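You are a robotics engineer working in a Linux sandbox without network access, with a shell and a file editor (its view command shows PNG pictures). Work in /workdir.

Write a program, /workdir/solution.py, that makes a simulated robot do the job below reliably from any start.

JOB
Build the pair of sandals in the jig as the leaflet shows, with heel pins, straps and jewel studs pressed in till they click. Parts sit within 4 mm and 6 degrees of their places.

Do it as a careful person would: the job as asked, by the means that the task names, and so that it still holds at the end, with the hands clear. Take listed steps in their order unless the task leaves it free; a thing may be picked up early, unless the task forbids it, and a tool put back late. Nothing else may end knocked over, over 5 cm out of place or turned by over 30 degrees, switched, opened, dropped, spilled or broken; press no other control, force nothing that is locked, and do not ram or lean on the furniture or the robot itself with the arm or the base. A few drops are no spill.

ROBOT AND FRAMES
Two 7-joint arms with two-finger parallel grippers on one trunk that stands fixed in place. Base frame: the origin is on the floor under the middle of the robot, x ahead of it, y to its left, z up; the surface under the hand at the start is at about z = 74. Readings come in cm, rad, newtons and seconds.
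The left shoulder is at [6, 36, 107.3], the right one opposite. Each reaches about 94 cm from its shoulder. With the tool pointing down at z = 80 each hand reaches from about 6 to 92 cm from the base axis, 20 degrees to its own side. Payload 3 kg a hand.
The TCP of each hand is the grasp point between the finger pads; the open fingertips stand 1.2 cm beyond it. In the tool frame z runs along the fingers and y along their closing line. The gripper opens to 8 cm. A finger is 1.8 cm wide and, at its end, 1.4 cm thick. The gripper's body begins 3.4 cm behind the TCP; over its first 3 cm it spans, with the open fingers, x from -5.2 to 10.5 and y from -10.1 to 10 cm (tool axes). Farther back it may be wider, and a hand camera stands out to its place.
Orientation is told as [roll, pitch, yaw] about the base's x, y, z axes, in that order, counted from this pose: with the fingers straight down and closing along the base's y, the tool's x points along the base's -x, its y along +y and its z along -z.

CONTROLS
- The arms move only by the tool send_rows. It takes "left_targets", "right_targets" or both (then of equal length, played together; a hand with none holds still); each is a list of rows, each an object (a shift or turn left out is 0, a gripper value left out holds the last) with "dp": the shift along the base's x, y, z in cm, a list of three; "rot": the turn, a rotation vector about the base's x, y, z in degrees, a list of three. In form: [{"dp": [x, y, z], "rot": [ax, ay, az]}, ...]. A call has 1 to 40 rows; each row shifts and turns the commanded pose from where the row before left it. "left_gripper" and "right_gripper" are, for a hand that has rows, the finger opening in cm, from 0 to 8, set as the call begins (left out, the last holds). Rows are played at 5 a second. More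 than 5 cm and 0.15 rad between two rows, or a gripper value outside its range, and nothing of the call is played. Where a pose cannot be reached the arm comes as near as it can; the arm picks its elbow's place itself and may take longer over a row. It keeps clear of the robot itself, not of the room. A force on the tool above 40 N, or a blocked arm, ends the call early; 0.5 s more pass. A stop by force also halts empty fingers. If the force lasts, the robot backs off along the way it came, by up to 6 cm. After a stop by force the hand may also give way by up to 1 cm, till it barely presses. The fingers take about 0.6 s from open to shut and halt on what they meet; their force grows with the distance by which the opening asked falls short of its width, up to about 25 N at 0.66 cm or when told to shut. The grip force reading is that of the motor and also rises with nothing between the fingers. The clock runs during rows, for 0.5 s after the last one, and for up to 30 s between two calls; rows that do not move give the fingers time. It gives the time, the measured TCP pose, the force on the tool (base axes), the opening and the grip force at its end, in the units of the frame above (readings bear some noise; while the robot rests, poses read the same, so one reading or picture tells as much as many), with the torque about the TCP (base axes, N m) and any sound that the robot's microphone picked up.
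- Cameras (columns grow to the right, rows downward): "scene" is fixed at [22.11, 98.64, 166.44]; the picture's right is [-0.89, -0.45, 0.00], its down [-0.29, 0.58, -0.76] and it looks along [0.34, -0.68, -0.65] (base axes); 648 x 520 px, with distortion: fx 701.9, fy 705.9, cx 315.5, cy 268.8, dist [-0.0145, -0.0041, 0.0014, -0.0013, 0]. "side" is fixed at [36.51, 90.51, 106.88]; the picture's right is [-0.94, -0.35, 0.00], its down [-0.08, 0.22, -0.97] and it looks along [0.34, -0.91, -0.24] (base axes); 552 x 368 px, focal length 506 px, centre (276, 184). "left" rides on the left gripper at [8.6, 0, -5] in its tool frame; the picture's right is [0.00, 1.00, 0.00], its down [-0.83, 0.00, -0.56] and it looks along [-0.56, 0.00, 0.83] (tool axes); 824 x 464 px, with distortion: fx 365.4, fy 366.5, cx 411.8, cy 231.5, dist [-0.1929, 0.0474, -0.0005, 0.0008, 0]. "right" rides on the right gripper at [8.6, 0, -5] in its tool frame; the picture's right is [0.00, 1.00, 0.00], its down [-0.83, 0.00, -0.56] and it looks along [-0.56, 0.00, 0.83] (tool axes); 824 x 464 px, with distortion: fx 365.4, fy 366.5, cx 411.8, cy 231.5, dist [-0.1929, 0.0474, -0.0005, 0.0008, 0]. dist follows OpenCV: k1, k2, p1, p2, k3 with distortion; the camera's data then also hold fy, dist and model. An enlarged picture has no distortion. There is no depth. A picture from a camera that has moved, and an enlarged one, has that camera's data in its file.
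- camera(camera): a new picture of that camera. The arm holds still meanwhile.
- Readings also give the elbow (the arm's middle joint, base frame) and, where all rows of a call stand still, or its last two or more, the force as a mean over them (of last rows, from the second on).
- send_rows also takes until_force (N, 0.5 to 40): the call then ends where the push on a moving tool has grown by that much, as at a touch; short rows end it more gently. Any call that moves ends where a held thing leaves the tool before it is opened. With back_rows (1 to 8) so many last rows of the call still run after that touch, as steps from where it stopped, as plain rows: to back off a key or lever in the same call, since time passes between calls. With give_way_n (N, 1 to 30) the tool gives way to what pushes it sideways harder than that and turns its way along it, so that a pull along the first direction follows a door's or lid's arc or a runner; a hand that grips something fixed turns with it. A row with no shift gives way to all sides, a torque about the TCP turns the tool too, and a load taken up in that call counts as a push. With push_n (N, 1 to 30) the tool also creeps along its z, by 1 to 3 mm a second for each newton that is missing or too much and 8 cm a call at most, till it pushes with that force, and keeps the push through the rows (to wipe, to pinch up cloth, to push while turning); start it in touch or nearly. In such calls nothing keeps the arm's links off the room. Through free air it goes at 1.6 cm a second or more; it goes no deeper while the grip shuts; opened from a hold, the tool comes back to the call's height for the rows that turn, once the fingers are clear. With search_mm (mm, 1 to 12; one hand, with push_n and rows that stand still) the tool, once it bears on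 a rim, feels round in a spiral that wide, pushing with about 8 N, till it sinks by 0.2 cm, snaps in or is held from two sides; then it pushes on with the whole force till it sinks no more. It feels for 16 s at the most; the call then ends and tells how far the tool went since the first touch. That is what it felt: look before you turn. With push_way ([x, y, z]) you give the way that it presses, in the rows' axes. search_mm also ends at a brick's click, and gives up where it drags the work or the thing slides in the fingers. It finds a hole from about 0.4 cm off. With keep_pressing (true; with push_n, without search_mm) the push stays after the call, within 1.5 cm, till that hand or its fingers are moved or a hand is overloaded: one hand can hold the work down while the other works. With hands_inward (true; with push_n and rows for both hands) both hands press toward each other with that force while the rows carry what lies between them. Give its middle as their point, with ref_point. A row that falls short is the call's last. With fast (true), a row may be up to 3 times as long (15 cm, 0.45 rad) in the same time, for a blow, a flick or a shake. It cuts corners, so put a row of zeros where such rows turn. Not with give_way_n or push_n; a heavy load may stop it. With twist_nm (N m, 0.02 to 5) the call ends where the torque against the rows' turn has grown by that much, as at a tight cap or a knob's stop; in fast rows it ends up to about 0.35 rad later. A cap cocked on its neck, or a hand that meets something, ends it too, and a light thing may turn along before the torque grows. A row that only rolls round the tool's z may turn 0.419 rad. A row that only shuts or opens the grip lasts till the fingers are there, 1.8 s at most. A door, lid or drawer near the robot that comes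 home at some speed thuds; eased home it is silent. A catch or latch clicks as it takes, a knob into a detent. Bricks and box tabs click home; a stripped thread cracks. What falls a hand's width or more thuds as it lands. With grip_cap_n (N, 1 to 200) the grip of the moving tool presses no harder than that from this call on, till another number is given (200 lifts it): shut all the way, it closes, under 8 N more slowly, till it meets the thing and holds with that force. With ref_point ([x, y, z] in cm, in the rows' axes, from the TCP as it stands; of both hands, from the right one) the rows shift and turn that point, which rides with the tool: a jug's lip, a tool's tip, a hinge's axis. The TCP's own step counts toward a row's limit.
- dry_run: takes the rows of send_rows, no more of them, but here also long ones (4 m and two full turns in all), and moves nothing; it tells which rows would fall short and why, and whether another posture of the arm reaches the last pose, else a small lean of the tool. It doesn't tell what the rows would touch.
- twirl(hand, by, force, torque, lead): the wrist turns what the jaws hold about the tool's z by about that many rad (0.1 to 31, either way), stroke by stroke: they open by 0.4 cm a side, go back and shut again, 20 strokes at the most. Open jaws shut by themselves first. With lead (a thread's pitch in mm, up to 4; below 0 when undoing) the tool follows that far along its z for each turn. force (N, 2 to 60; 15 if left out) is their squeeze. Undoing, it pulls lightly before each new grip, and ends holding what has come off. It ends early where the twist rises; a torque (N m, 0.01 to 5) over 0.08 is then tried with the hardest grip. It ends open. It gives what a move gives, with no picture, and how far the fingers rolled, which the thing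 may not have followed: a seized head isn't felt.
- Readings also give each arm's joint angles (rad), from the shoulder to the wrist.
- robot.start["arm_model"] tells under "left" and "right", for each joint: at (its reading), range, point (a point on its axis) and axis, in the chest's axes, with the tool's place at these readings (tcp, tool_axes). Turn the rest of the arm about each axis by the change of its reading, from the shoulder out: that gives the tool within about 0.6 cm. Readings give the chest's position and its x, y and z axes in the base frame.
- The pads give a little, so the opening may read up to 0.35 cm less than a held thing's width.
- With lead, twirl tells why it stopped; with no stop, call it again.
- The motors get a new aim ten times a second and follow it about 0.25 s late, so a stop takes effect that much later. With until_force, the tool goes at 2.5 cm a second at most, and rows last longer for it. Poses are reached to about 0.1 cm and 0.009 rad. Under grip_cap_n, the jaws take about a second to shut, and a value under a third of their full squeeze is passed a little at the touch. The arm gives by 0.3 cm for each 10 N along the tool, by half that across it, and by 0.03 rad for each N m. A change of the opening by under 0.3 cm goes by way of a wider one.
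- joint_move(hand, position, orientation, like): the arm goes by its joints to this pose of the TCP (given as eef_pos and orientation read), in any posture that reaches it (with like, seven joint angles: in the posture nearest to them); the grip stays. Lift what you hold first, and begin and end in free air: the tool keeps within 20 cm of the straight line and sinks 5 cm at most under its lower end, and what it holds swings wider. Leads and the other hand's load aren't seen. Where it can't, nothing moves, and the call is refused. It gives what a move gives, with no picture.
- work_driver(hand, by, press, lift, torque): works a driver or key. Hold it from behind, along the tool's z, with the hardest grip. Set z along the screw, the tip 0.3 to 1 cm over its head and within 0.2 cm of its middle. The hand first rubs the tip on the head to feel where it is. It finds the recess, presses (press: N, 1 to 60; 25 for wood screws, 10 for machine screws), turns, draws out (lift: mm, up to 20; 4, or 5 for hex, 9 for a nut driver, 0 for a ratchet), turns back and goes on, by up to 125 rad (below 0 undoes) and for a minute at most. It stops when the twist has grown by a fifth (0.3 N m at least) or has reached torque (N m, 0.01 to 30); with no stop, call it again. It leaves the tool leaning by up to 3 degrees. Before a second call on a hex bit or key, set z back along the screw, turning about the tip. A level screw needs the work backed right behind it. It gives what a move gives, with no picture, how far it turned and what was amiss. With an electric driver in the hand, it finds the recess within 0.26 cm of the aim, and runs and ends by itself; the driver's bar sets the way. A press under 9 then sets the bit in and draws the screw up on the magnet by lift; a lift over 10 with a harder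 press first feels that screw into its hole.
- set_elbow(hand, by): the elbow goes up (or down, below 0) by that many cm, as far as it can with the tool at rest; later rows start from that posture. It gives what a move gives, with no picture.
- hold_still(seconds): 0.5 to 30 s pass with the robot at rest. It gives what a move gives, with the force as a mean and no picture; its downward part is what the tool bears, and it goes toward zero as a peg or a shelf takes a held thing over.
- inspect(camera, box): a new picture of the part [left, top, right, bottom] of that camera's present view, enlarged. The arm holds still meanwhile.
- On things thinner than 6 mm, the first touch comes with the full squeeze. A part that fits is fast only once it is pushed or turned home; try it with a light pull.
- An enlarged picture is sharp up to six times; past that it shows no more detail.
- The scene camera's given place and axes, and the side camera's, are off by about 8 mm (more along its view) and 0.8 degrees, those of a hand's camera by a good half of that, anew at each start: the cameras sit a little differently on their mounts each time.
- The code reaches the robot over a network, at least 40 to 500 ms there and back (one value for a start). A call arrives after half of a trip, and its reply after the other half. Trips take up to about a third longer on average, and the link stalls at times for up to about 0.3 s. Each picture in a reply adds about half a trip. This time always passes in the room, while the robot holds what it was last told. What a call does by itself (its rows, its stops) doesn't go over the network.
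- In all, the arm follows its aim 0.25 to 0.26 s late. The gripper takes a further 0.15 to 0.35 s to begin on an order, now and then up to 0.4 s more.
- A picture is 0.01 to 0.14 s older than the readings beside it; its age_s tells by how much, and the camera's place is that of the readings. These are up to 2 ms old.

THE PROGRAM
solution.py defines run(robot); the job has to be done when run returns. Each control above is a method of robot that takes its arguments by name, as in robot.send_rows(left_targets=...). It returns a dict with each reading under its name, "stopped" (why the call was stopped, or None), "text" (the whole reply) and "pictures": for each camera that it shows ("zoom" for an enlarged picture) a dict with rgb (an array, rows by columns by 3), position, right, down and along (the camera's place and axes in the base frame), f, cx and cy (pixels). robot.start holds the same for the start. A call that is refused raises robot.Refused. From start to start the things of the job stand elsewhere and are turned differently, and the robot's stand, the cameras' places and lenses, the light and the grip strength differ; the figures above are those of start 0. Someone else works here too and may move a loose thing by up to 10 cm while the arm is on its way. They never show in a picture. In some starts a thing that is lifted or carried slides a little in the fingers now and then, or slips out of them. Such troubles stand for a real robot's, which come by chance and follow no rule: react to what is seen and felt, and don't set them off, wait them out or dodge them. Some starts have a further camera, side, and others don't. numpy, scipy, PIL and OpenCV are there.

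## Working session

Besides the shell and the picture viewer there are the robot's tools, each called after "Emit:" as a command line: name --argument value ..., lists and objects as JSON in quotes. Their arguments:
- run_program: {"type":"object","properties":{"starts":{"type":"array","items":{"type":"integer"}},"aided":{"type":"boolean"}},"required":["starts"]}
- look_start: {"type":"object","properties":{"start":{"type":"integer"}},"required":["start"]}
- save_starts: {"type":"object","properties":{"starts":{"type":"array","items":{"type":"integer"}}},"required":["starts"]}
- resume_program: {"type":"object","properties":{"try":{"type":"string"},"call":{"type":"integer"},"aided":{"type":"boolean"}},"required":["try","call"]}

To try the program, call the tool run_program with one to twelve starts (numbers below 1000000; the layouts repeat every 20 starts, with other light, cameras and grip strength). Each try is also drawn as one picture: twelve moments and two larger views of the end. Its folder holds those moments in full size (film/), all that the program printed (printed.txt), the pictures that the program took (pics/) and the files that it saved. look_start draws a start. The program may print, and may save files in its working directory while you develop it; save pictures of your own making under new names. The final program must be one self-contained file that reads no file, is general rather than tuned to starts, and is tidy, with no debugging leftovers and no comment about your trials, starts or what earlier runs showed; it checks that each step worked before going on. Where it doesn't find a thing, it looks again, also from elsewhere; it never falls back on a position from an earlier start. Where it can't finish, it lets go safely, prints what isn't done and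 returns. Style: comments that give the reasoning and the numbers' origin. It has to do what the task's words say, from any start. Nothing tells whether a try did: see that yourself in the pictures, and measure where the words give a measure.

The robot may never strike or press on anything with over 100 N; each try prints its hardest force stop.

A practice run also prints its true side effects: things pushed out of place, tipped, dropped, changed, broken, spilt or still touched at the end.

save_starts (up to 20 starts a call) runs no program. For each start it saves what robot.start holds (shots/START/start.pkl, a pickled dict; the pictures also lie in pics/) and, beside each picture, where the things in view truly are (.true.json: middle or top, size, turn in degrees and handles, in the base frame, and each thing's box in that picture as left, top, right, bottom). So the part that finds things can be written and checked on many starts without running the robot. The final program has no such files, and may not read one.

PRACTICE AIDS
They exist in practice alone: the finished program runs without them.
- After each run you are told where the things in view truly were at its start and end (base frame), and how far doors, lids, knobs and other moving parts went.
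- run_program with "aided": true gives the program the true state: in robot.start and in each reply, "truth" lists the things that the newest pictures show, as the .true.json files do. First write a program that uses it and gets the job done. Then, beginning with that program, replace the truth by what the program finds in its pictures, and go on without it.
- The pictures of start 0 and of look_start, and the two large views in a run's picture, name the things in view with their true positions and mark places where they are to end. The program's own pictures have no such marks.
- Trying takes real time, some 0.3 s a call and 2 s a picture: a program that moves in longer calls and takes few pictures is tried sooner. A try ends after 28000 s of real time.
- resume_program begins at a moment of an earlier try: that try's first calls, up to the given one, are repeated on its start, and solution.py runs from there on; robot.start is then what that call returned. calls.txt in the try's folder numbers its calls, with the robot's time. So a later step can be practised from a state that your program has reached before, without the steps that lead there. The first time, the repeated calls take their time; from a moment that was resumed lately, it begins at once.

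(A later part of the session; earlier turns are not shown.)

```bash
cd /workdir && cat src/e_arm.py && cat src/g_cell.py
```

```text
# ---------------------------------------------------------------- the hand's bulk

# Gripper body, the box on its back, the camera with its stalk, and the wrist.
BODY = [box(-2.1, 2.1, -10.2, 10.2, -10, -3.4), box(-5.2, -2.1, -1.7, 1.7, -8, -4.4),
        box(6.8, 10.6, -1.5, 1.5, -7.5, -3.2), box(2.1, 8, -1.5, 1.5, -11, -7), lathe(0, 0, [(5, -21), (5, -10)], 8)]
# The same as a few balls (x, y, z, radius), to keep the two hands apart. The last holds the wrist's links.
BALLS = np.array([[0, 0, -1, 4], [0, 6, -5, 6], [0, -6, -5, 6], [8.6, 0, -6, 4], [0, 0, -13, 7], [0, 0, -22, 13]])


def skin_of(solids, spacing):
    shape = Shape(solids, step=spacing)
    points = np.vstack([shape.hull, shape.edge, scatter(shape.triangles, 0.8 * spacing)[0]])
    return points[np.unique(np.floor(points / spacing * 1.5), axis=0, return_index=True)[1]]


PAD, BACKING, SHAFT = finger_solids(0)[:3]
PAD_POINTS = skin_of([np.concatenate([PAD[:, :2], BACKING[:, 2:]], axis=1)], 0.33)
SHAFT_POINTS, BODY_POINTS, BODY_DETAIL = skin_of([SHAFT], 0.55), skin_of(BODY, 1.6), skin_of(BODY[:4], 0.6)


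def placed(poses, points):
    """These points, given in each of many poses' own frames, in the outer frame."""
    return points @ poses[:, :3, :3].transpose(0, 2, 1) + poses[:, None, :3, 3]


def room_under(ground, tools, points, wider):
    """For each pose, the least height of these points of the tool over things that are taken as so much wider."""
    spots = (placed(np.float32(some), np.float32(points)) for some in np.array_split(tools, 1 + len(tools) // 200))
    return np.concatenate([(s[..., 2] - ground.at(s, wider)).min(axis=1) for s in spots])


def finger_room(ground, tools, openings, margin=0.0):
    """The pads may come within 0.04 cm of what is under them; the coarser points of the shafts need more room."""
    room = np.full(len(tools), np.inf)
    for side in (1, -1):
        moved = tools.copy()
        moved[:, :3, 3] += side * np.broadcast_to(openings, len(tools))[:, None] / 2 * tools[:, :3, 1]
        for points, above in ((PAD_POINTS, 0.04), (SHAFT_POINTS, 0.1 + margin / 2)):
            room = np.minimum(room, room_under(ground, moved, points * [1, side, 1], 0.1 + margin) - above)
    return room


def headroom(ground, tools, openings, margin=0.0):
    """By how much each pose keeps the hand above the ground, with things taken as wider by a margin.

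    The body's coarse points need much room. Where that alone rules a pose out, finer points decide.
    """
    fingers = finger_room(ground, tools, openings, margin)
    body = room_under(ground, tools, BODY_POINTS, 0.6 + margin) - 0.4 - margin
    close = np.nonzero((body < 0) & (fingers > -0.5))[0]
    close = close[room_under(ground, tools[close], BODY_POINTS, 0.1 + margin) > 0.25 + margin]
    body[close] = room_under(ground, tools[close], BODY_DETAIL, 0.25 + margin) - 0.25 - margin
    return np.minimum(fingers, body)


def hands_gap(tools, other):
    """The gap between a hand in each of these poses and the other hand."""
    distances = np.linalg.norm(placed(tools, BALLS[:, :3])[:, :, None] - apply(other, BALLS[:, :3]), axis=-1)
    return (distances - BALLS[:, 3:] - BALLS[:, 3]).min(axis=(1, 2))


def divided(start, path, shift, degrees):
    """The poses along a path, at most so many cm and degrees apart."""
    poses = []
    for a, b in zip([start] + path, path):
        count = max(np.linalg.norm(b[:3, 3] - a[:3, 3]) / shift, np.degrees(np.linalg.norm(turn_between(a, b))) / degrees)
        poses += [blend(a, b, (i + 1) / np.ceil(count)) for i in range(int(np.ceil(count))) if count > 1e-4]
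    return poses


def viewpoint(target, distance, heading, slant):
    """The tool's pose that has its camera look at a point, toward a heading and so far off the vertical.

    The point is kept 10 degrees above the picture's middle, well away from the fingers.
    """
    rotation = turn(Z, heading) @ turn(Y, 24 - slant) @ TOOL_DOWN
    sight = turn(Z, heading) @ turn(Y, -slant) @ -Z
    return pose(target - distance * sight - rotation @ CAMERA[:3, 3], rotation)


# ---------------------------------------------------------------- the arms

class Trouble(Exception):
    """A step didn't go as it should."""


class Dropped(Trouble):
    def __init__(self, arm):
        super().__init__(f"the {arm.load.part.name} slipped out of the {arm.hand} hand")
        self.arm = arm


# What a hand holds: the part, its pose in the tool's frame, and the width between the pads.
Load = collections.namedtuple("Load", "part at width")
# cm that a hand on its way keeps from things beside it. It cuts corners, so with less room it goes more slowly.
MARGINS = (1.2, 0.5, 0)
TOUCH = 5       # N; well over the force reading's noise of about 1 N, and too little to do harm


class Link:
    """The robot, its latest readings, and the count of the clicks that it has heard."""

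    def __init__(self, robot):
        self.robot, self.readings, self.clicks, self.arms = robot, robot.start, 0, []

    def play(self, rows, rest=1, **options):
        """Plays each hand's rows together, then some still ones, as the arms follow 0.25 s late."""
        count = max(len(own) for own in rows.values()) + rest
        for first in range(0, count, 40):
            padded = {hand + "_targets": (own + [{}] * (count - len(own)))[first:first + 40] for hand, own in rows.items()}
            self.readings = self.robot.send_rows(**padded, **options)
            self.clicks += sum(str(self.readings.get("heard")).count(word) for word in ("snap", "click"))
            for arm in self.arms:
                gone = f"({arm.hand} hand): the held thing left" in str(self.readings["stopped"])
                if arm.load and (gone or arm.read("opening") < min(0.12, arm.load.width - 0.4)):
                    raise Dropped(arm)
            if self.readings["stopped"]:
                break
        return self.readings["stopped"]


class Arm:
    """One arm with its hand and camera. Poses are told in the bench's frame."""

    def __init__(self, link, hand, base):
        start = link.robot.start
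        self.link, self.hand, self.base = link, hand, base
        link.arms.append(self)
        self.mount, self.cast = np.eye(4), np.zeros(3)      # how its camera differs from the told one, and in colour
        self.lens = {key: start["pictures"][hand][key] for key in ("f", "fy", "cx", "cy", "dist")}
        self.size = np.array(start["pictures"][hand]["rgb"].shape[1::-1])
        self.offsets, self.pictured = [], None
        self.eye = View(start["pictures"][hand])
        self.note(self.eye)
        self.load = None
        model, chest = start["arm_model"][hand], pose(start["chest position"], np.transpose(start["chest axes"]))
        self.home, self.limits = np.array(model["at"]), np.array(model["range"]).T
        self.limits[0, 3] = max(self.limits[0, 3], 0.5)       # the elbow is straight at about 0.47 rad
        self.pivots, self.axes = apply(chest, model["point"]), unit(model["axis"]) @ chest[:3, :3].T
        self.end = chest @ pose(model["tcp"], np.transpose(model["tool_axes"]))

    def read(self, name):
        return np.array(self.link.readings[f"{self.hand}_{name}"])

    def reading(self):
        return pose(self.read("eef_pos"), Rotation.from_euler("xyz", self.read("orientation")).as_matrix() @ TOOL_DOWN)

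    def note(self, view):
        """The pictures' poses, on which all measuring rests, differ a little from the arm's own readings."""
        self.pictured = self.reading()
        self.offsets.append(twist_between(self.pictured, view.told @ inverse(CAMERA), self.pictured[:3, 3]))

    def tool(self):
        """The tool's pose. The readings bear some noise; a picture taken since the last move has none."""
        reading = self.reading()
        offset = self.offsets[-1] if np.allclose(reading, self.pictured) else np.median(self.offsets[-15:], axis=0)
        return inverse(self.base) @ twisted(reading, offset, reading[:3, 3])

    def fingers(self):
        return apply(self.tool(), mesh(finger_solids(self.read("opening"))))

    def triangles(self):
        return np.concatenate([self.fingers(), apply(self.tool(), mesh(BODY))])

    def look(self, points=None, margin=1.0):
        """A picture, enlarged round these points if there are any."""
        if points is None:
            picture = self.link.robot.camera(camera=self.hand)["pictures"][self.hand]
        else:
            picture = self.link.robot.inspect(camera=self.hand, box=self.frame(points, margin))["pictures"]["zoom"]
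        view = View(picture, self.hand, self.mount, self.cast)
        self.note(view)
        view.pose = inverse(self.base) @ view.pose
        view.screens = view.local(self.fingers())
        return view

    def would_see(self, tool, points, blockers):
        """The share of these points that the camera would see from a pose of the tool."""
        self.eye.pose = tool @ CAMERA
        return 1 - self.eye.hides(points, blockers).mean()

    def frame(self, points, margin):
        """The box in the camera's own picture that holds these points; it is no smaller than stays sharp."""
        local = apply(inverse(self.tool() @ CAMERA @ self.mount), points)
        flat = np.clip(local[:, :2] / np.maximum(local[:, 2:], 1), -1.2, 1.2)
        square, (k1, k2, *_) = (flat ** 2).sum(axis=1, keepdims=True), self.lens["dist"]
        pixels = flat * (1 + k1 * square + k2 * square ** 2) * self.lens["f"] + [self.lens["cx"], self.lens["cy"]]
        half = np.ptp(pixels, axis=0) / 2 + margin * self.lens["f"] / max(np.median(local[:, 2]), 5)
        half = self.size * np.clip((half / self.size).max(), 1 / 12, 1 / 2)
        middle = np.clip((pixels.min(axis=0) + pixels.max(axis=0)) / 2, half, self.size - half)
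        return [int(value) for value in np.r_[middle - half, middle + half]]

    def forward(self, joints):
        """For rows of joint angles: the tool's poses, and the joints' points and axes, in the base frame."""
        rotation, shift = np.tile(np.eye(3), (len(joints), 1, 1)), np.zeros((len(joints), 3))
        pivots, axes = [], []
        for pivot, axis, change in zip(self.pivots, self.axes, (joints - self.home).T):
            pivots.append(rotation @ pivot + shift)
            axes.append(rotation @ axis)
            rotation = rotation @ Rotation.from_rotvec(np.outer(change, axis)).as_matrix()
            shift = pivots[-1] - rotation @ pivot
        tools = np.tile(np.eye(4), (len(joints), 1, 1))
        tools[:, :3, :3], tools[:, :3, 3] = rotation @ self.end[:3, :3], rotation @ self.end[:3, 3] + shift
        return tools, np.stack(pivots, axis=1), np.stack(axes, axis=1)

    def may_reach(self, tools):
        """Whether the stretched arm, 71.9 cm to the wrist, is long enough. The wrist is 20.7 cm behind the TCP and 8.8 aside."""
        goals = self.base @ tools
        span = goals[:, :3, 3] - 20.7 * goals[:, :3, 2] - self.pivots[0]
        return np.hypot(dots(span, goals[:, :3, 2]), np.linalg.norm(np.cross(span, goals[:, :3, 2]), axis=1) - 8.8) < 71.6

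    def postures(self, tools):
        """Joint angles for many poses (damped least squares from the start's posture), and which are reached."""
        goals, (low, high) = self.base @ tools, self.limits
        joints = np.tile(self.home, (len(goals), 1))
        stiffness = np.array([1, 1, 0.5, 1, 0.7, 1, 3])     # the last joint is to do the turning about the tool
        for step in range(16):
            reached, pivots, axes = self.forward(joints)
            errors = np.c_[(goals - reached)[:, :3, 3] / 30,
                           Rotation.from_matrix(goals[:, :3, :3] @ reached[:, :3, :3].transpose(0, 2, 1)).as_rotvec()]
            slopes = np.concatenate([np.cross(axes, reached[:, None, :3, 3] - pivots) / 30, axes], axis=2) * stiffness[:, None]
            normal = slopes.transpose(0, 2, 1) @ slopes + np.eye(6) * (0.1 if step < 5 else 0.002)
            change = (slopes @ np.linalg.solve(normal, errors[..., None]))[..., 0] * stiffness
            change[:, :6] *= np.minimum(1, 0.5 / np.maximum(np.abs(change[:, :6]).max(axis=1, keepdims=True), 1e-9))
            joints = joints + change
            joints[:, :6] = np.clip(joints[:, :6], low[:6], high[:6])
        middle = (low[6] + high[6]) / 2
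        joints[:, 6] = (joints[:, 6] - middle + np.pi) % (2 * np.pi) + middle - np.pi
        return joints, np.abs(errors).max(axis=1) < 0.005

    def wrist_room(self, joints, ground):
        """By how much the wrist and the forearm clear the ground; they come low behind a leaning hand.

        They are taken as balls of 5.7 cm: three along the wrist's axis, where the forearm bulges out, and two further up.
        """
        _, pivots, axes = self.forward(joints)
        wrist, across, up = pivots[:, 5], axes[:, 5], unit(pivots[:, 3] - pivots[:, 5])
        balls = apply(inverse(self.base), np.stack([wrist + a * across + b * up for a, b in (
            (-1, 0), (3, 0), (7, 0), (6, 10), (2, 20))], axis=1))
        return (balls[..., 2] - np.maximum(ground.at(balls, 3.5) + 5.7, ground.at(balls, 6) + 4)).min(axis=1)

    def solve(self, tools, ground):
        """Joint angles for many poses, and each one's strain.

        The strain grows as a joint nears its limit or the hand crosses to the other side. It is infinite
        where the pose is out of reach, or the wrist would come within 0.7 cm of something.
        """
        joints, reached = np.tile(self.home, (len(tools), 1)), self.may_reach(tools)
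        if reached.any():
            joints[reached], reached[reached.copy()] = self.postures(tools[reached])
        spare = np.minimum(joints - self.limits[0], self.limits[1] - joints)
        strain = 8 * (np.maximum(0.5 - spare, 0) ** 2).sum(axis=1) + 0.3 * joints[:, 4] ** 2
        strain += (np.maximum(-SIDE[self.hand] * (self.base @ tools)[:, 1, 3], 0) / 25) ** 2
        room = self.wrist_room(joints, ground)
        strain += 0.12 * np.maximum(4 - room, 0) ** 2
        return joints, np.where(reached & (spare.min(axis=1) > 0.08) & (room > 0.7), strain, np.inf)

    def rows(self, poses):
        """Rows that lead from the present pose through these."""
        turned = self.base[:3, :3]
        return [{"dp": (turned @ (b - a)[:3, 3]).tolist(), "rot": np.degrees(turned @ turn_between(a, b)).tolist()}
                for a, b in zip([self.tool()] + poses, poses)]

    def can_follow(self, path):
        return "every row is in reach" in self.link.robot.dry_run(**{self.hand + "_targets": self.rows(path)})["text"]

    def follow(self, path, shift=4.5, opening=None, **options):
        """Moves along a path, so many cm a row; tells why it was stopped, if it was."""
        if opening is not None:
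            options[self.hand + "_gripper"] = float(np.clip(opening, 0, 8))
        stopped = self.link.play({self.hand: self.rows(divided(self.tool(), path, shift, 8))}, **options)
        late = "left the tool" in str(stopped)        # a loss that has been dealt with may be told one call late
        return self.follow(path, shift, **options) if late else stopped

    def feel(self, goal, force):
        """Goes straight to a pose or to a touch. It slows down toward the end, where a touch is likeliest."""
        here = self.tool()
        length = np.linalg.norm((goal - here)[:3, 3])
        path = [blend(goal, here, left / length) for left in (0.9, 0.65, 0.45, 0.3, 0.15) if left < length - 0.1]
        return self.follow(path + [goal], 0.4, until_force=force)

    def move(self, path, shift=4.5, opening=None, **options):
        """Follows a path through free air, where the hand has to arrive. After a push it falls short at first."""
        stopped = self.follow(path, shift, opening, **options)
        if not stopped and 0.4 < self.misses(path[-1]) < 2.5:
            stopped = self.follow(path[-1:], 1)
        if stopped or self.misses(path[-1]) > 0.6:
            raise Trouble(f"the {self.hand} hand didn't arrive ({stopped or 'out of reach'})")
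        if self.touches():
            raise Trouble(f"the {self.hand} hand touches something")

    def touches(self):
        return np.linalg.norm(self.read("wrist_force")) > TOUCH

    def misses(self, goal):
        """How far the hand is from a pose; a turn counts by its effect 8 cm away."""
        here = self.tool()
        return max(np.linalg.norm((goal - here)[:3, 3]), 8 * np.linalg.norm(turn_between(here, goal)))

    def settle(self, goal):
        """Takes out what a move leaves of an error, up to 0.1 cm and 0.009 rad. The joints stick over less."""
        for _ in range(3):
            here = self.tool()
            off = np.linalg.norm((goal - here)[:3, 3]) > 0.07 or np.linalg.norm(turn_between(here, goal)) > 0.009
            if off and not self.touches():
                self.follow([goal])

    def wound_up(self):
        """With the upper arm upright, joints 1 and 3 share an axis and drift apart, till one of them is at its end."""
        return np.abs(self.read("joint angles")[[0, 2]]).max() > 1.2

    def unwind(self):
        """Goes back to the usual posture, with the elbow up. The hand swings about on the way."""
        like = self.postures(self.tool()[None])[0][0]
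        self.link.readings = self.link.robot.joint_move(hand=self.hand, position=self.read("eef_pos").tolist(),
                                                        orientation=self.read("orientation").tolist(), like=like.tolist())

    def route(self, goal, ground, other=None, start=None, margin=MARGINS[0]):
        """The lowest way to a pose that keeps a margin: up, across and down, and round the leaflet or the other hand.

        The hand turns as it would if the joints moved evenly, so that none of them runs into its limit.
        """
        here = self.tool() if start is None else start
        joints = self.postures(np.array([here, goal]))[0]
        turns = [here] + [inverse(self.base) @ t for t in self.forward(np.linspace(*joints, 4)[1:3])[0]] + [goal]
        if np.abs(joints[1] - joints[0])[4:].max() < 1.5:
            turns = [here, goal]
        for height, limit in itertools.product((0, 8, 11, 14, 18, 22, 27), (99, 22)):
            lifted = [shifted(end, Z * max(height - end[2, 3], 0)) for end in (here, goal)]
            ends = [end[:3, 3] - X * max(end[0, 3] - limit, 0) for end in lifted]
            across = [pose(p, t[:3, :3]) for p, t in zip(np.linspace(*ends, len(turns)), turns)]
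            poses = np.array([lifted[0]] + divided(lifted[0], across + lifted[1:], 1.5, 6))
            room = min(headroom(ground, poses, opening, margin).min() for opening in (2, 8))
            if self.load:
                points = placed(poses, apply(self.load.at, self.load.part.shape.points[::3]))
                room = min(room, (points[..., 2] - ground.at(points, 1 + 1.25 * margin)).min())
            if room > 1.2 and (other is None or hands_gap(np.r_[poses, [goal]], other).min() > 1.5):
                if self.wrist_room(self.postures(poses[::2])[0], ground).min() > 0.6 + 0.75 * margin:
                    return [lifted[0]] + across + [lifted[1], goal]
        return None

    def any_route(self, goal, ground, other=None, start=None):
        """A route with the widest margin that there is room for, and the cm a row at which it may be followed."""
        for margin in MARGINS:
            path = self.route(goal, ground, other, start, margin)
            if path:
                return path, 1.5 + 2.5 * margin
        return None, 0


# ---------------------------------------------------------------- getting about and looking

# Where the left camera looks for an overview (x, y, heading, slant); the right one mirrors it. Every spot
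# that a hand can reach is seen from the front and from a side, with about 13 pixels to a cm.
SURVEY = np.array([(-3, 14, 0, 15), (-3, 38, 0, 15), (15, 38, 0, 18), (12, 14, 0, 18), (24, 14, 0, 25), (33, 31, 0, 33),
                   (30, 27, -70, 30), (10, 4, -90, 30), (6, 32, -90, 24), (6, 36, 90, 24), (32, 33, 60, 30)])
AREA = np.array([(-20, -48), (47, 48)])
TABLE = 74      # its height in the base frame, as the robot's data give it


class Cell:
    """The two arms at the bench: how they get about, and how they find the parts."""

    def __init__(self, robot):
        pictures = robot.start["pictures"]
        base, _ = find_bench([View(pictures[name]) for name in ("left", "right", "scene")], TABLE)
        self.link, self.bench = Link(robot), Bench()
        self.arms = [Arm(self.link, hand, base) for hand in HANDS]
        self.surveys, self.calibrated = 0, False
        self.lost = []      # spots near which a part has gone missing

    def other(self, arm):
        return self.arms[arm is self.arms[0]]

    def resting(self, *without):
        return self.bench.others(*without, *(arm.load.part for arm in self.arms if arm.load))

    def loose(self):
        return [part for part in self.resting() if not part.fitted]

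    def ground(self, *without):
        return self.bench.bare.bearing(self.resting(*without))

    def go(self, arm, goal, opening=None):
        """Takes a hand to a pose; the other one makes room first if it is idle and in the way."""
        other, ground = self.other(arm), self.ground()
        if not other.load and other.misses(self.parking(other)) > 1:
            path = SIDE[arm.hand] * (goal[1, 3] - other.tool()[1, 3]) > 0 and arm.route(goal, ground, other.tool())
            if not path or not arm.can_follow(path):
                self.park(other)
        path, shift = arm.any_route(goal, ground, other.tool())
        if not path:
            raise Trouble(f"there is no clear way for the {arm.hand} hand")
        arm.move(path, shift, opening)

    def parking(self, arm):
        """Out to the side, before the shoulder and 27 cm above the table."""
        return pose(apply(inverse(arm.base), (42, 57 * SIDE[arm.hand], 101)), TOOL_DOWN)

    def park(self, arm):
        goal = self.parking(arm)
        if arm.misses(goal) > 1:
            path, shift = arm.any_route(goal, self.ground())
            arm.move(path or [shifted(arm.tool(), 10 * Z - 10 * X), goal], shift or 2)
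        if arm.wound_up():
            arm.unwind()

    def rise(self, arm, back=0.0):
        """Takes an empty hand back along its fingers, then up till they can open or shut freely."""
        away, ground = arm.tool() @ pose(-back * Z), self.ground()
        room = min(headroom(ground, away[None], opening, 0.3)[0] for opening in (0, 3, 6, 8))
        if back or room < 1:
            arm.move([away, shifted(away, Z * np.clip(1.5 - room, 1.5, 12))], 1.2)

    def survey(self):
        """Both hands take pictures of the whole bench at once; each survey does so from other stops."""
        views, ground = [], self.ground()
        for arm in self.arms * (self.surveys > 0):
            self.park(arm)
        for x, y, heading, slant in SURVEY + np.array([(0, 0, 0, 0), (-4, 4, 25, 5), (3, 2, -25, -4)])[self.surveys % 3]:
            rows = {}
            for arm in self.arms:
                goal = viewpoint(np.array([x, y * SIDE[arm.hand], 0]), 28.5, heading * SIDE[arm.hand], slant)
                path = np.isfinite(arm.solve(goal[None], ground)[1][0]) and arm.route(goal, ground)
                if path:
                    rows[arm.hand] = arm.rows(divided(arm.tool(), path, 4.5, 8))
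            if rows:
                self.link.play(rows, rest=2, **{hand + "_gripper": 8 for hand in rows})
                views += [arm.look() for arm in self.arms if arm.hand in rows]
        self.surveys += 1
        return views

    def calibrate(self, views):
        """Ties each arm's readings and camera to the bench; each arm has its own small errors."""
        fits = [calibrate([view for view in views if view.hand == arm.hand], arm.base, arm.mount) for arm in self.arms]
        if min(score for *_, score in fits) < 0.5:
            for arm in self.arms:
                arm.base, _ = find_bench(views, TABLE)
            raise Trouble("the jig and the racks aren't where they seemed to be")
        for arm, (base, mount, _) in zip(self.arms, fits):
            own = [view for view in views if view.hand == arm.hand]
            arm.base, arm.mount, arm.cast = base, mount, np.median([view.off_colour() for view in own], axis=0)
            for view in own:
                view.pose, view.cast = inverse(arm.base) @ view.pose, arm.cast
        self.bench.find_leaflet(views)
        self.calibrated = True

    def take_vantage(self, arm, points, blockers, eyes, distances, slants, axes=(1, 1, 1)):
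        """Takes a camera to where it sees most of some points, and crosswise, in these axes, to how other eyes do."""
        target, other, ground = (points.min(axis=0) + points.max(axis=0)) / 2, self.other(arm), self.ground()
        points = points[::max(1, len(points) // 60)]
        spots = np.array(list(itertools.product(distances, range(-140, 141, 20), slants)))
        tools = np.array([viewpoint(target, *spot) for spot in spots])
        joints, strain = arm.solve(tools, ground)
        free = (headroom(ground, tools, 8, 1.5) > 1.5) & (strain < 1.5) & ((hands_gap(tools, other.tool()) > 2.5) | (not other.load))
        if free.any():
            cost = 0.2 * strain + 0.06 * np.abs(joints - arm.read("joint angles")).max(axis=1) + 0.3 * spots[:, 0] / distances[0]
            tools, cost, blockers = tools[free], cost[free], np.concatenate(blockers)
            seen = np.array([arm.would_see(tool, points, blockers) for tool in tools])
            sights, fresh = unit((target - (tools @ CAMERA)[:, :3, 3]) * axes), 0.87        # the sine of 60 degrees
            for eye in eyes:
                fresh = np.minimum(fresh, np.linalg.norm(np.cross(sights, unit((target - eye) * axes)), axis=1))
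            for tool in tools[np.argsort(cost - seen / max(seen.max(), 0.01) * fresh)[:6]]:
                path = arm.route(tool, ground, other.tool() if other.load else None)
                if path and (not other.load or arm.can_follow(path)):
                    return self.go(arm, tool, 8)
        raise Trouble(f"the {arm.hand} camera can't get a view")

    def look_round(self, points, count, margin, without=(), views=()):
        """Adds enlarged pictures of some points from so many new sides."""
        middle, views = points.mean(axis=0), list(views)
        arm = min(self.arms, key=lambda a: np.linalg.norm(a.tool()[:2, 3] - middle[:2]) - 2 * SIDE[a.hand] * apply(a.base, middle)[1])
        distance = max(17, 1.7 * np.linalg.norm(points - middle, axis=1).max())
        for _ in range(count):
            self.take_vantage(arm, points + 0.1 * Z, self.bench.blockers(self.resting(*without), middle),
                              [view.pose[:3, 3] for view in views], (distance, distance + 8), (15, 30, 45))
            views.append(arm.look(points, margin))
        return views

    def examine(self, part):
        """Reads a part anew from close by. If it isn't there, it counts as missing."""
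        views = self.look_round(part.points(), 2, 2.5, [part])
        reading = self.bench.read_again(part, views, thorough=True)
        if reading.score < CLEAR:
            views = self.look_round(part.points(), 1, 3.5, [part], views)
            reading = self.bench.read_again(part, views, thorough=True)
        part.examined = True
        if reading.score > SEEN:
            part.adopt(reading)
        elif not part.fitted:
            self.bench.parts.remove(part)
            self.bench.phantoms.append(part)
            if not self.search_close(views, part.centre()):
                self.lost.append(part.centre())

    def examine_unclear(self):
        for part in self.resting():
            if part.score < CLEAR and not part.examined:
                self.examine(part)

    def search_close(self, views, spot):
        """Searches close pictures for the missing parts, and tells whether they showed any."""
        count = len(self.bench.parts)
        reach = 5 + max(SHAPES[name].radius for name in self.bench.missing())
        self.bench.search(views, spot[:2] - reach, spot[:2] + reach)
        return len(self.bench.parts) > count

    def take_stock(self, views, low, high):
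        """Strikes out the loose parts that these pictures don't bear out, then finds the missing ones.

        Whatever is unclear gets a look from close by.
        """
        for part in self.loose():
            if (low < part.centre()[:2]).all() and (part.centre()[:2] < high).all():
                reading = self.bench.judge(part.name, part.at, views, self.resting(part), self.ground(part))
                if len(reading.views) > 1 and (reading.score < 0.4 or apart(part.shape, part.at, reading.at) > 0.8):
                    self.bench.parts.remove(part)
        doubts, visited = self.bench.search(views, low, high), []
        self.examine_unclear()
        for doubt in doubts:
            fresh = all(np.linalg.norm(doubt.centre() - spot) > 4 for spot in visited)
            if doubt.name in self.bench.missing() and fresh and len(visited) < 4 and doubt.score > 0.15:
                visited.append(doubt.centre())
                self.search_close(self.look_round(doubt.points(), 3, 3.5), doubt.centre())

    def find_lost(self):
        """Someone may have moved a part by up to 10 cm, and one that falls mostly rolls no farther."""
        while self.lost:
            spot, count = self.lost.pop(), len(self.bench.missing())
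            if count:
                around = np.r_[ring(circle(*spot[:2], 12, 12), 0), ring(circle(*spot[:2], 6, 6), 0)]
                around[:, 2] = np.minimum(self.bench.bare.at(around, 0), 6) + 0.5
                reach = 13 + max(SHAPES[name].radius for name in self.bench.missing())
                self.take_stock(self.look_round(around, 4, 3), spot[:2] - reach, spot[:2] + reach)
                if len(self.bench.missing()) >= count and not self.lost:
                    self.take_stock(self.survey(), *AREA)
```

```bash
cd /workdir && cat src/f_plan.py
```

```text
# ---------------------------------------------------------------- ways to hold a part

def on_arch(x, height, y=0):
    return np.array([x, y, arch_height(x) + height])


def plate_pinches(side, thickness, inset):
    middle = thickness / 2
    return [(on_arch(1.7, middle), Y, 5.57 - 2 * inset, 0), (on_arch(0.2, middle), Y, 5.54 - 2 * inset, 0.5),
            (on_arch(6.2, middle, 0.52 * side), turn(Z, 4 * side) @ Y, 5.4 - 2 * inset, 1.5)] + [
        (on_arch(x, middle, y * side), Z, thickness, 2) for x, y in ((-2.1, 0), (13.8, 3.1), (13.8, -3.1))]


def strap_pinches(name):
    arch, band = ARCH[name], BAND[name]
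    shoulders = [((0, side * (y - 0.1), z), X, band, 1.2) for y, z in (arch[:4] + arch[1:] - [0, 0.15]) / 2 for side in (1, -1)]
    legs = [((band / 2 - 0.5, side * (arch[1, 0] - 0.15), arch[1, 1]), Y, 0.3, 2) for side in (1, -1)]
    return [((0, 0, arch[1, 1]), Y, 2 * arch[1, 0], 0), ((0, 0, arch[-1, 1] - 0.13), X, band, 0.5),
            ((band / 2 - 0.5, 0, arch[-1, 1] - 0.13), Z, 0.25, 1.5)] + shoulders + legs


def rim_pinches(outline, z, cost):
    """Across a roundish outline at any heading; friction holds it best where the two contacts lie most nearly opposite."""
    pinches = []
    for axis in (turn(Z, heading) @ X for heading in (0, 22, 45, 68, 90, 112, 135, 158)):
        extent = outline @ axis[:2]
        a, b = (outline[np.abs(extent - end) < 0.02].mean(axis=0) for end in (extent.min(), extent.max()))
        pinches.append(((*(a + b) / 2, z), axis, np.ptp(extent), cost + angle(b - a, axis[:2]) / 15))
    return pinches


def peg_pinches(z, cost):
    """Across both pegs, or on one of them from any side."""
    return [((0, 0, z), X, 3.0, cost)] + [((x, 0, z + 0.1), turn(Z, side * heading) @ Y, 0.6, cost + 1.5)
                                          for x, side in ((-1.2, 1), (1.2, -1)) for heading in (-50, -25, 0, 25, 50)]


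# Pairs of faces or edges that lie opposite each other: the point between them, the closing line, the
# width, and a cost that is higher where the hold is less sure.
PINCHES = {
    "heel tip": rim_pinches(heel_outline(1, 1), 0.36, 0.4) + peg_pinches(1.25, 0) + [((0, 1.15, 0.3), Z, 0.6, 2)],
    "heel": rim_pinches(heel_outline(1.18, 1.42), 3.3, 0) + peg_pinches(3.9, 1) + [
        ((0, 0, 0.9), Y, 4.0, 2), ((0, 1.2, 1.7), Z, 3.4, 2)],
    "left sole": plate_pinches(1, 0.6, 0), "right sole": plate_pinches(-1, 0.6, 0),
    "left footbed": plate_pinches(1, 0.5, 0.05), "right footbed": plate_pinches(-1, 0.5, 0.05),
    "shank": [(on_arch(x, 0.08), Y, 1.5, cost) for x, cost in ((1.8, 0), (0, 0.3), (-1.3, 0.8), (3.3, 0.8), (4.9, 1), (7.2, 1.2))] + [
        (on_arch(x, 0.08, y), axis, 0.16, 1.2) for x, axis in ((-0.8, Z), (4.9, turn(Y, 32) @ Z), (7.2, turn(Y, 32) @ Z))
        for y in (-0.2, 0.2)],
    "pin": [((0, 0, 0.16), Y, 3.38, 0), ((0, 0, -1.9), Y, 0.5, 0.8), ((0, 0, -3.2), Y, 0.5, 1.2), ((1.2, 0, 0.21), Z, 0.42, 1.2)],
    "tall strap": strap_pinches("tall strap"), "low strap": strap_pinches("low strap"),
    "stud": [((0, 0, 0.3), Y, 2.0, 0), ((0, 0, -0.35), Y, 0.44, 1.5), ((0, 0, 0.22), Z, 1.61, 2)],
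}
# Where the hand can't be set square to any pinch, it may be skewed by 13 or 26 degrees, which rubber pads still hold.
SKEWS = [turn(turn(Y, way) @ X, degrees) for degrees, ways in ((13, 4), (26, 8)) for way in np.arange(ways) * 360 / ways]
# Where on the pad a pinch may lie (tool x, z), with its cost: the grooves cross at z = 0.38, the pad ends at 1.25.
PAD_SPOTS = ((0, 0.38, 0), (0, 0.75, 0.1), (0, 0.95, 0.25), (0, 1.1, 0.55), (0.5, 0.9, 0.7), (-0.5, 0.9, 0.7))
# Left between a pad and the part on the way in: a few times the error of the part's measured place, or less where
# there is no room. The hand comes in along its fingers for the last few cm.
GAP, TIGHT, RUN_IN = 0.5, 0.22, 2.5

Hold = collections.namedtuple("Hold", "cost arm number grip width opening tool joints square")
Plan = collections.namedtuple("Plan", "cost pick put meeting")


def inside(solids, points, margin):
    """Which points lie in one of these convex solids, or within a margin of it."""
    hit = np.zeros(points.shape[:-1], bool)
    for solid in solids:
        corners = solid.reshape(-1, 3)
        near = np.ones_like(hit)
        for values, low, high in zip(np.moveaxis(points, -1, 0), corners.min(axis=0), corners.max(axis=0)):
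            near &= (values > low - margin) & (values < high + margin)
        if near.any():
            planes = ConvexHull(corners).equations
            hit[near] |= (points[near] @ planes[:, :3].T + planes[:, 3]).max(axis=1) < margin
    return hit


def clashes(points, widths):
    """For a part's points in many tool frames: whether it is in the way of the hand, shut on it or coming in open."""
    beyond = np.where([False, True, False], np.abs(points) - widths[:, None, None] / 2, points)
    which, near = np.nonzero((np.abs(beyond[..., 0]) < 1.3) & (beyond[..., 1] > 0) & (beyond[..., 2] < 1.5))
    beyond, gaps = beyond[which, near], np.minimum(GAP, 4 - widths[which, None] / 2)
    hit = inside([PAD, BACKING, SHAFT], beyond - 0.1 * Y, 0)
    hit |= inside([PAD, BACKING, SHAFT], beyond - gaps * Y + np.multiply.outer([0, 1, RUN_IN], Z)[:, None], 0.15).any(axis=0)
    return inside(BODY, points, 0.25).any(axis=1) | (np.bincount(which[hit], minlength=len(points)) > 0)


class Grips:
    """All the ways to hold one kind of part: each pinch from every side from which the hand gets at it.

    A skewed grip may turn the part square to the pads as they close, so each is kept with that outcome too.
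    """

    def __init__(self, name, skewed=False):
        self.shape, found = SHAPES[name], []
        sample = np.float32(self.shape.points[::1 + len(self.shape.points) // 600])
        leverage = max(1, self.shape.radius / 4)        # a long part's weight wrings it out of the pads' tips
        for point, axis, width, cost in PINCHES[name]:
            first = -Z if abs(axis[2]) < 0.5 else unit(np.cross(axis, Y))
            flips = (1, -1) if self.shape.symmetry == 1 or point[1] or axis[2] else (1,)       # else a spin does the same
            turns = np.repeat(np.arange(0, 360, 10 if skewed else 9), len(flips))
            sides = np.array([pose(point, turn(axis, degrees) @ np.c_[np.cross(flip * axis, first), flip * axis, first])
                              for degrees, flip in zip(turns, itertools.cycle(flips))])
            for skew, (x, z, extra) in itertools.product(SKEWS if skewed else [np.eye(3)], PAD_SPOTS[2 * skewed:]):
                squares, tools = sides @ pose((-x, 0, -z)), sides @ pose(rotation=skew) @ pose((-x, 0, -z))
                points, widths = placed(np.float32(np.linalg.inv(tools)), sample), np.full(len(tools), width)
                if skewed:      # the pads meet whatever of the part stands out farthest between them
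                    between = (np.abs(points[..., 0]) < 0.88) & (np.abs(points[..., 1]) < width / 2 + 0.9) & (np.abs(points[..., 2] - 0.38) < 0.87)
                    low, high = (way * np.where(between, way * points[..., 1], 0).max(axis=1) for way in (-1, 1))
                    widths, middles = np.maximum(high - low, width), (low + high)[:, None] / 2
                    points[..., 1] -= middles
                    tools[:, :3, 3] += middles * tools[:, :3, 1]
                costs = cost + extra * leverage + 0.15 * (turns % 90 > 0) + angle(skew[1], Y) / 15
                found += itertools.compress(zip(tools, widths, costs, squares), ~clashes(points, widths) & (widths < 7.5))
        self.tools, self.widths, self.costs, self.squares = (np.array(column) for column in zip(*found))

    def only(self, load):
        """Just the grip that a hand really has on its load."""
        other = copy.copy(self)
        other.tools = other.squares = inverse(load.at)[None]
        other.widths, other.costs = np.array([load.width]), np.zeros(1)
        return other

    def holds(self, at, ground, arms, lifts=(0,), among=None, upright=1.0):
        """For each arm and grip, the cheapest way to have the hand on a part in this pose.

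        The part may be held up to a lift above that pose. A leaning hand costs more, by the factor
        upright, and so does a tight spot.
        """
        if self.shape.symmetry == ROUND:       # so that one of the spins has the closing line level
            at = at @ pose(rotation=turn(Z, np.degrees(np.arctan2(at[2, 1], at[2, 0])) * (abs(at[2, 2]) < 0.999)))
        among = np.arange(len(self.tools)) if among is None else among
        parts = np.array([at @ spin for spin in spins(self.shape, 30 if abs(at[2, 2]) > 0.95 else 15)])
        tools, numbers = (parts[:, None] @ self.tools[among]).reshape(-1, 4, 4), np.tile(among, len(parts))
        lean, roll = angle(tools[:, :3, 2], -Z), np.abs(90 - angle(tools[:, :3, 1], Z))
        costs = upright * ((lean / 45) ** 2 + (roll / 25) ** 2)
        room = np.where((lean < 70) & (roll < 50) & np.any([arm.may_reach(tools) for arm in arms], axis=0), np.inf, -np.inf)
        for gap, back in ((TIGHT, 0), (0, 0), (TIGHT, RUN_IN / 2), (TIGHT, RUN_IN)):
            left = room >= -max(lifts)
            tools, numbers, costs = tools[left], numbers[left], costs[left]
            room = np.minimum(room[left], headroom(ground, tools @ pose(-back * Z), self.widths[numbers] + 2 * gap))
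        lift = np.r_[lifts, 0][np.searchsorted(lifts, -room)]
        tools, numbers, costs, lift = (column[room >= -max(lifts)] for column in (tools, numbers, costs, lift))
        tools[:, 2, 3] += lift
        wide = np.minimum(self.widths[numbers] + 2 * GAP, 8)
        tight = np.minimum(finger_room(ground, tools, wide, 0.2), finger_room(ground, tools @ pose(-1.5 * Z), wide, 0.2)) < -0.01
        openings = np.where(tight, self.widths[numbers] + 2 * TIGHT, wide)
        costs += 0.8 * tight + 0.5 * (lift - lifts[0]) / max(*lifts, 0.1)
        for margin, cost in ((0.35, 0.8), (0.7, 0.4), (1.2, 0.2)):
            costs += cost * (headroom(ground, tools, openings, margin) < -0.01)
        result = {}
        for arm in arms if len(tools) else []:
            joints, strain = arm.solve(tools, ground)
            total = costs + strain
            for i in np.argsort(-total):
                if np.isfinite(total[i]):
                    n = numbers[i]
                    result[arm, n] = Hold(total[i], arm, n, self.tools[n], self.widths[n], openings[i], tools[i], joints[i],
                                          self.squares[n])
        return result

    def cheapest(self, holds, arm, most):
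        """An arm's cheapest holds; of grips that differ only in the spot on the pad, two are enough."""
        kept = []
        for hold in sorted((h for h in holds.values() if h.arm is arm), key=lambda h: h.cost + self.costs[h.number]):
            alike = [k for k in kept if np.allclose(k.grip[:3, :3], hold.grip[:3, :3]) and np.abs(k.grip - hold.grip).max() < 0.8]
            kept += [hold] * (len(alike) < 2)
            if len(kept) == most:
                break
        return kept

    def plans(self, picks, puts):
        """Plans in which one hand does it all; the less its wrist has to turn, the better."""
        return [Plan(self.costs[pick.number] + pick.cost + put.cost + 0.1 * abs(pick.joints[6] - put.joints[6])
                     + 0.05 * abs(pick.joints[6] - pick.arm.read("joint angles")[6]), pick, put, None)
                for key, pick in picks.items() for put in [puts.get(key)] if put]

    def handovers(self, picks, puts, giver, taker, ground):
        """Plans in which one hand picks the part up and the other takes it over in the air."""
        takes = [(put, spin @ put.grip) for put in self.cheapest(puts, taker, 24) for spin in spins(self.shape, 45)]
        pairs = [(self.costs[pick.number] + pick.cost + self.costs[put.number] + put.cost
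                  + (1 + pick.grip[:3, 2] @ grip[:3, 2]) / 2, pick, put._replace(grip=grip))
                 for pick in self.cheapest(picks, giver, 60) for put, grip in takes]
        plans = []
        for cost, pick, put in sorted(pairs, key=lambda pair: pair[0]):
            if len(plans) < 8 and hands_fit(pick, put):
                strain, meeting = best_meeting(pick, put, ground)
                plans += [Plan(cost + strain, pick, put, meeting)] * bool(np.isfinite(strain))
        return plans


grips_of = functools.lru_cache(None)(Grips)


def hands_fit(one, other):
    """Whether two hands can be on one part at once, open and come away."""
    relative = inverse(one.grip) @ other.grip
    if one.grip[:3, 2] @ other.grip[:3, 2] > 0.2 or inside(BODY, apply(relative, BODY_POINTS), 1.5).any():
        return False
    finger = np.r_[PAD_POINTS, SHAFT_POINTS]
    for own, others in ((0, GAP), (0, 0), (GAP, 0)):
        fingers = apply(relative, np.vstack([(finger + (other.width / 2 + others) * Y) * [1, side, 1] for side in (1, -1)]))
        solids = finger_solids(one.width + 2 * own)
        for away in (np.zeros(3), 1.5 * (Z if own else -relative[:3, 2])):
            if inside(solids, fingers + away, 0.25).any() or inside(BODY, fingers + away, 0.8).any():
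                return False
    return not inside(solids, apply(relative, BODY_POINTS), 0.8).any()


def best_meeting(one, other, ground):
    """The part's pose, low over the free strip before the jig, that strains the two arms least."""
    turns = Rotation.random(700, random_state=0).as_matrix()
    meetings = np.array([pose((-7, 0, height), rotation) for rotation in turns for height in (13, 19)])
    strain = 0.03 * meetings[:, 2, 3]
    for hold in (one, other):       # each hand comes from its own side, and not from below
        along = (meetings @ hold.grip)[:, :3, 2]
        fine = (along[:, 2] < 0.25) & (along[:, 1] * SIDE[hold.arm.hand] < 0.2) & (along[:, 0] > -0.4)
        meetings, strain = meetings[fine], strain[fine]
    for hold in (one, other) * (len(meetings) > 0):
        tools = meetings @ hold.grip
        strain = strain + hold.arm.solve(tools, ground)[1] + 0.5 * (1 + tools[:, 2, 2])
        strain[np.minimum(headroom(ground, tools, 8, 1.5), headroom(ground, tools @ pose(-10 * Z), 8, 1.5)) < 1] = np.inf
    return min(zip(strain, meetings), key=lambda found: found[0], default=(np.inf, None))


# ---------------------------------------------------------------- where the parts belong

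Step = collections.namedtuple("Step", "name support offset entry guide lifts")
# The leaflet's order. offset: the part's place on its support. entry: how far above it the two first touch.
# guide: how much deeper it has to go to be surely in its holes. lifts: from how high it may be let go, where the
# fingers can't go all the way.
STEPS = [
    Step("heel tip", None, (0, 0, 0), 0.3, 0.2, (0, 0.1, 0.18)),
    Step("heel", "heel tip", (0, 0, 0.6), 1.2, 0.9, (0,)),
    Step("{} sole", "heel", (0, 0, 3.4), 1.03, 0.7, (0, 0.2)),
    Step("shank", "{} sole", (0, 0, 0.4), 0.63, 0.3, (0.2, 0.3, 0.4, 0.5)),
    Step("{} footbed", "{} sole", (0, 0, 0.6), 0.45, 0.25, (0, 0.1, 0.2)),
    Step("pin", "{} footbed", (0, 0, 0.5), 4.73, 0.7, (0, 0.5, 1, 2, 2.8)),
    Step("tall strap", "{} footbed", (SLOTS["tall strap"][0], 0, -3.5), 0.92, 0.4, (0, 0.2)),
    Step("low strap", "{} footbed", (SLOTS["low strap"][0], 0, -3.5), 0.92, 0.4, (0, 0.2)),
    Step("stud", "tall strap", (0, 0, 4.6), 0.58, 0.2, (0, 0.1)),
]
SNAPS = ("pin", "tall strap", "low strap", "stud")


class Seat:
    """The place of one part in one sandal, and the part that has been put there."""

    def __init__(self, step, side, seats):
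        self.name, self.side, self.step, self.part = step.name.format(side), side, step, None
        self.earlier, self.usual = list(seats), None
        self.jig = pose()       # how the nest looks shifted from close by
        self.support = next((s for s in seats if s.side == side and s.name == str(step.support).format(side)), None)
        self.nominal = (self.support.nominal if self.support else pose((0, NEST * SIDE[side], JIG_TOP))) @ pose(step.offset)

    def __str__(self):
        return f"{self.name} of the {self.side} sandal"

    def pose(self):
        """Level and at its own height, but shifted and turned with its support as that really lies."""
        if not self.support:
            return self.jig @ self.nominal
        x, y, _ = apply(self.support.part.at, self.step.offset)
        heading = twin(self.support.part.shape, self.support.part.at, self.nominal)[:, 0]
        if self.name.endswith("sole"):         # the toe goes between the jig's stops, 13 cm ahead
            heading = (13, self.nominal[1, 3] - y)
        return pose((x, y, self.nominal[2, 3]), turn(Z, np.degrees(np.arctan2(heading[1], heading[0]))))

    def usual_holds(self, bare, arms):
        """The best few holds with which it will be filled, once the parts before it are in place."""
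        if self.usual is None:
            grips, ground = grips_of(self.name), bare.bearing([Part(seat.name, seat.nominal) for seat in self.earlier])
            holds = grips.holds(self.nominal, ground, arms, self.step.lifts, upright=3)
            self.usual = {(arm, hold.number): hold for arm in arms for hold in grips.cheapest(holds, arm, 40)}
        return self.usual

    def is_next(self):
        return not self.part and (not self.support or self.support.part)

    def error(self, part):
        """How far a part's corners lie beside this seat at the most, and how far above it."""
        moved = apply(part.at, part.shape.hull) - apply(twin(part.shape, self.pose(), part.at), part.shape.hull)
        return np.linalg.norm(moved[:, :2], axis=1).max(), moved[:, 2].max()

    def takes(self, part):
        """Whether a part stands in this seat's holes, if not all the way down."""
        beside, above = self.error(part)
        return part.name == self.name and beside < 0.35 + 0.12 * above and above < self.step.entry + 0.1


# ---------------------------------------------------------------- laying a part aside

STRIP = [(x, y) for x in (-9, -13) for y in (17, 24, 31, 38, 10, -17)]      # bare table before the left rack
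BARE_TABLE, TABLE_EDGE = Ground([]), -20
SPARE = 3       # cm kept free round a part that is laid there, for the fingers that will fetch it


def table_stances(part):
    """How a part may be laid down, with a cost: as nearly upright as it will rest, or as it lies now."""
    resting = STANCES[part.name][0 if stable(part.shape, -Z) else 1:]
    best = max(resting, key=lambda stance: stance[2, 2])
    same = max(resting, key=lambda stance: max((spin[:3, :3] @ stance[2]) @ part.at[2, :3] for spin in spins(part.shape)))
    return [(0, best)] + [(3, same)] * (same is not best)


def lying(shape, stance, heading, x, y):
    """The pose of a part that rests on the table in a stance, with its middle over a spot."""
    rotation = turn(Z, heading) @ stance
    middle = rotation @ shape.centre
    return pose((x - middle[0], y - middle[1], -(shape.hull @ rotation[2]).min()), rotation)


def table_spots(part, ground, hand):
    """For each stance and heading, a pose on the bare table on a hand's side, with its cost."""
    for (extra, stance), heading in itertools.product(table_stances(part), range(-150, 181, 30)):
        for number, (x, y) in enumerate(STRIP):
            at = lying(part.shape, stance, heading, x, y * SIDE[hand])
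            points = apply(at, part.shape.points)
            if points[:, 0].min() > TABLE_EDGE + 2 and ground.at(points, SPARE).max() == 0:
                yield extra + 0.02 * number, at
                break


# ---------------------------------------------------------------- shoving a part out of a corner

Shove = collections.namedtuple("Shove", "cost arm start travel opening")
# The shut fingers or one of the open ones: the opening, and the middle of the tip that shoves.
SHOVERS = ((0, (0, 0, FINGERTIP)), (8, (0, 4.6, FINGERTIP)))


def first_touches(part, way, ground, arm, opening, fingertip):
    """Poses, drawn at random, from which a fingertip meets a part within 3 cm of going one way, and their costs.

    The hand is as low as it can be. The less it leans, the lower it meets the part, and the nearer to its middle, the better.
    """
    random, count = np.random.default_rng(0), 60000
    tools = np.tile(np.eye(4), (count, 1, 1))
    tools[:, :3, :3] = Rotation.from_euler("ZYZ", random.random((count, 3)) * (360, 58, 360), degrees=True).as_matrix() @ TOOL_DOWN
    middle = apply(part.at, part.shape.middle)
    back, beside = random.uniform(0, 1.8 - ((part.points() - middle) @ way).min(), count), random.uniform(-1.3, 1.3, count)
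    tools[:, :3, 3] = middle - np.outer(back, way) + np.outer(beside, np.cross(Z, way)) - tools[:, :3, :3] @ fingertip
    kept = np.nonzero(arm.may_reach(shifted(pose(), Z) @ tools))[0][:2500]
    tools, beside, alone = tools[kept], beside[kept], BARE_TABLE.bearing([part])
    tools[:, 2, 3] -= headroom(ground.bearing([part]), tools, opening, 0.1)
    bites = -np.array([finger_room(alone, pose(distance * way) @ tools, opening) for distance in (1, 2, 3)])
    height = (tools[:, :3, :3] @ fingertip + tools[:, :3, 3])[:, 2] - part.points()[:, 2].min()
    costs = (angle(tools[:, :3, 2], -Z) / 45) ** 2 + np.abs(beside) + height
    fine = (bites.max(axis=0) > 0.4) & (height < 1.5)
    return tools[fine], costs[fine]


def ease_of_picking(part, at, ground, arms):
    """What it would cost to pick a part up from about this pose; the more ways there are, the better."""
    for grips in (grips_of(part.name, False), grips_of(part.name, True)):
        costs = [hold.cost + grips.costs[hold.number] for hold in grips.holds(at, ground, arms).values()]
        if costs:
            return np.median(sorted(costs)[:9]) + 4 / len(costs)
    return 20 + np.linalg.norm(at[:2, 3] - (STRIP[1][0], STRIP[1][1] * np.sign(at[1, 3])))      # at least nearer to the free strip


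def shoves(part, ground, arms):
    """Ways to shove a part along what it lies on to a better place, best first."""
    found, points = [], part.points()
    for heading, arm, (opening, fingertip) in itertools.product(range(0, 360, 20), arms, SHOVERS):
        way, tools = turn(Z, heading) @ X, None
        for distance in range(1, 12):
            moved = points + distance * way
            if (ground.at(moved, 0.1) > moved[:, 2] + 0.15).any() or moved[:, 0].min() < TABLE_EDGE + 4:
                break
            if tools is None:
                tools, costs = first_touches(part, way, ground, arm, opening, fingertip)
            free = headroom(ground, pose((distance + 1) * way) @ tools, opening, 0.1) > -0.02
            tools, costs = tools[free], costs[free]
            if distance in (3, 7, 11) and len(tools):
                total = costs + np.maximum(*(arm.solve(pose(d * way) @ tools, ground)[1] for d in (0, distance + 1)))
                total += 0.7 * (headroom(ground, tools, opening, 0.6) < -0.02) + 0.08 * distance
                found.append(Shove(total.min(), arm, tools[total.argmin()], (distance + 1) * way, opening))
    onward = functools.lru_cache(None)(lambda *travel: ease_of_picking(part, shifted(part.at, travel - unit(travel)), ground, arms))
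    return sorted((shove._replace(cost=shove.cost + onward(*shove.travel)) for shove in found if np.isfinite(shove.cost)),
                  key=lambda shove: shove.cost)
```

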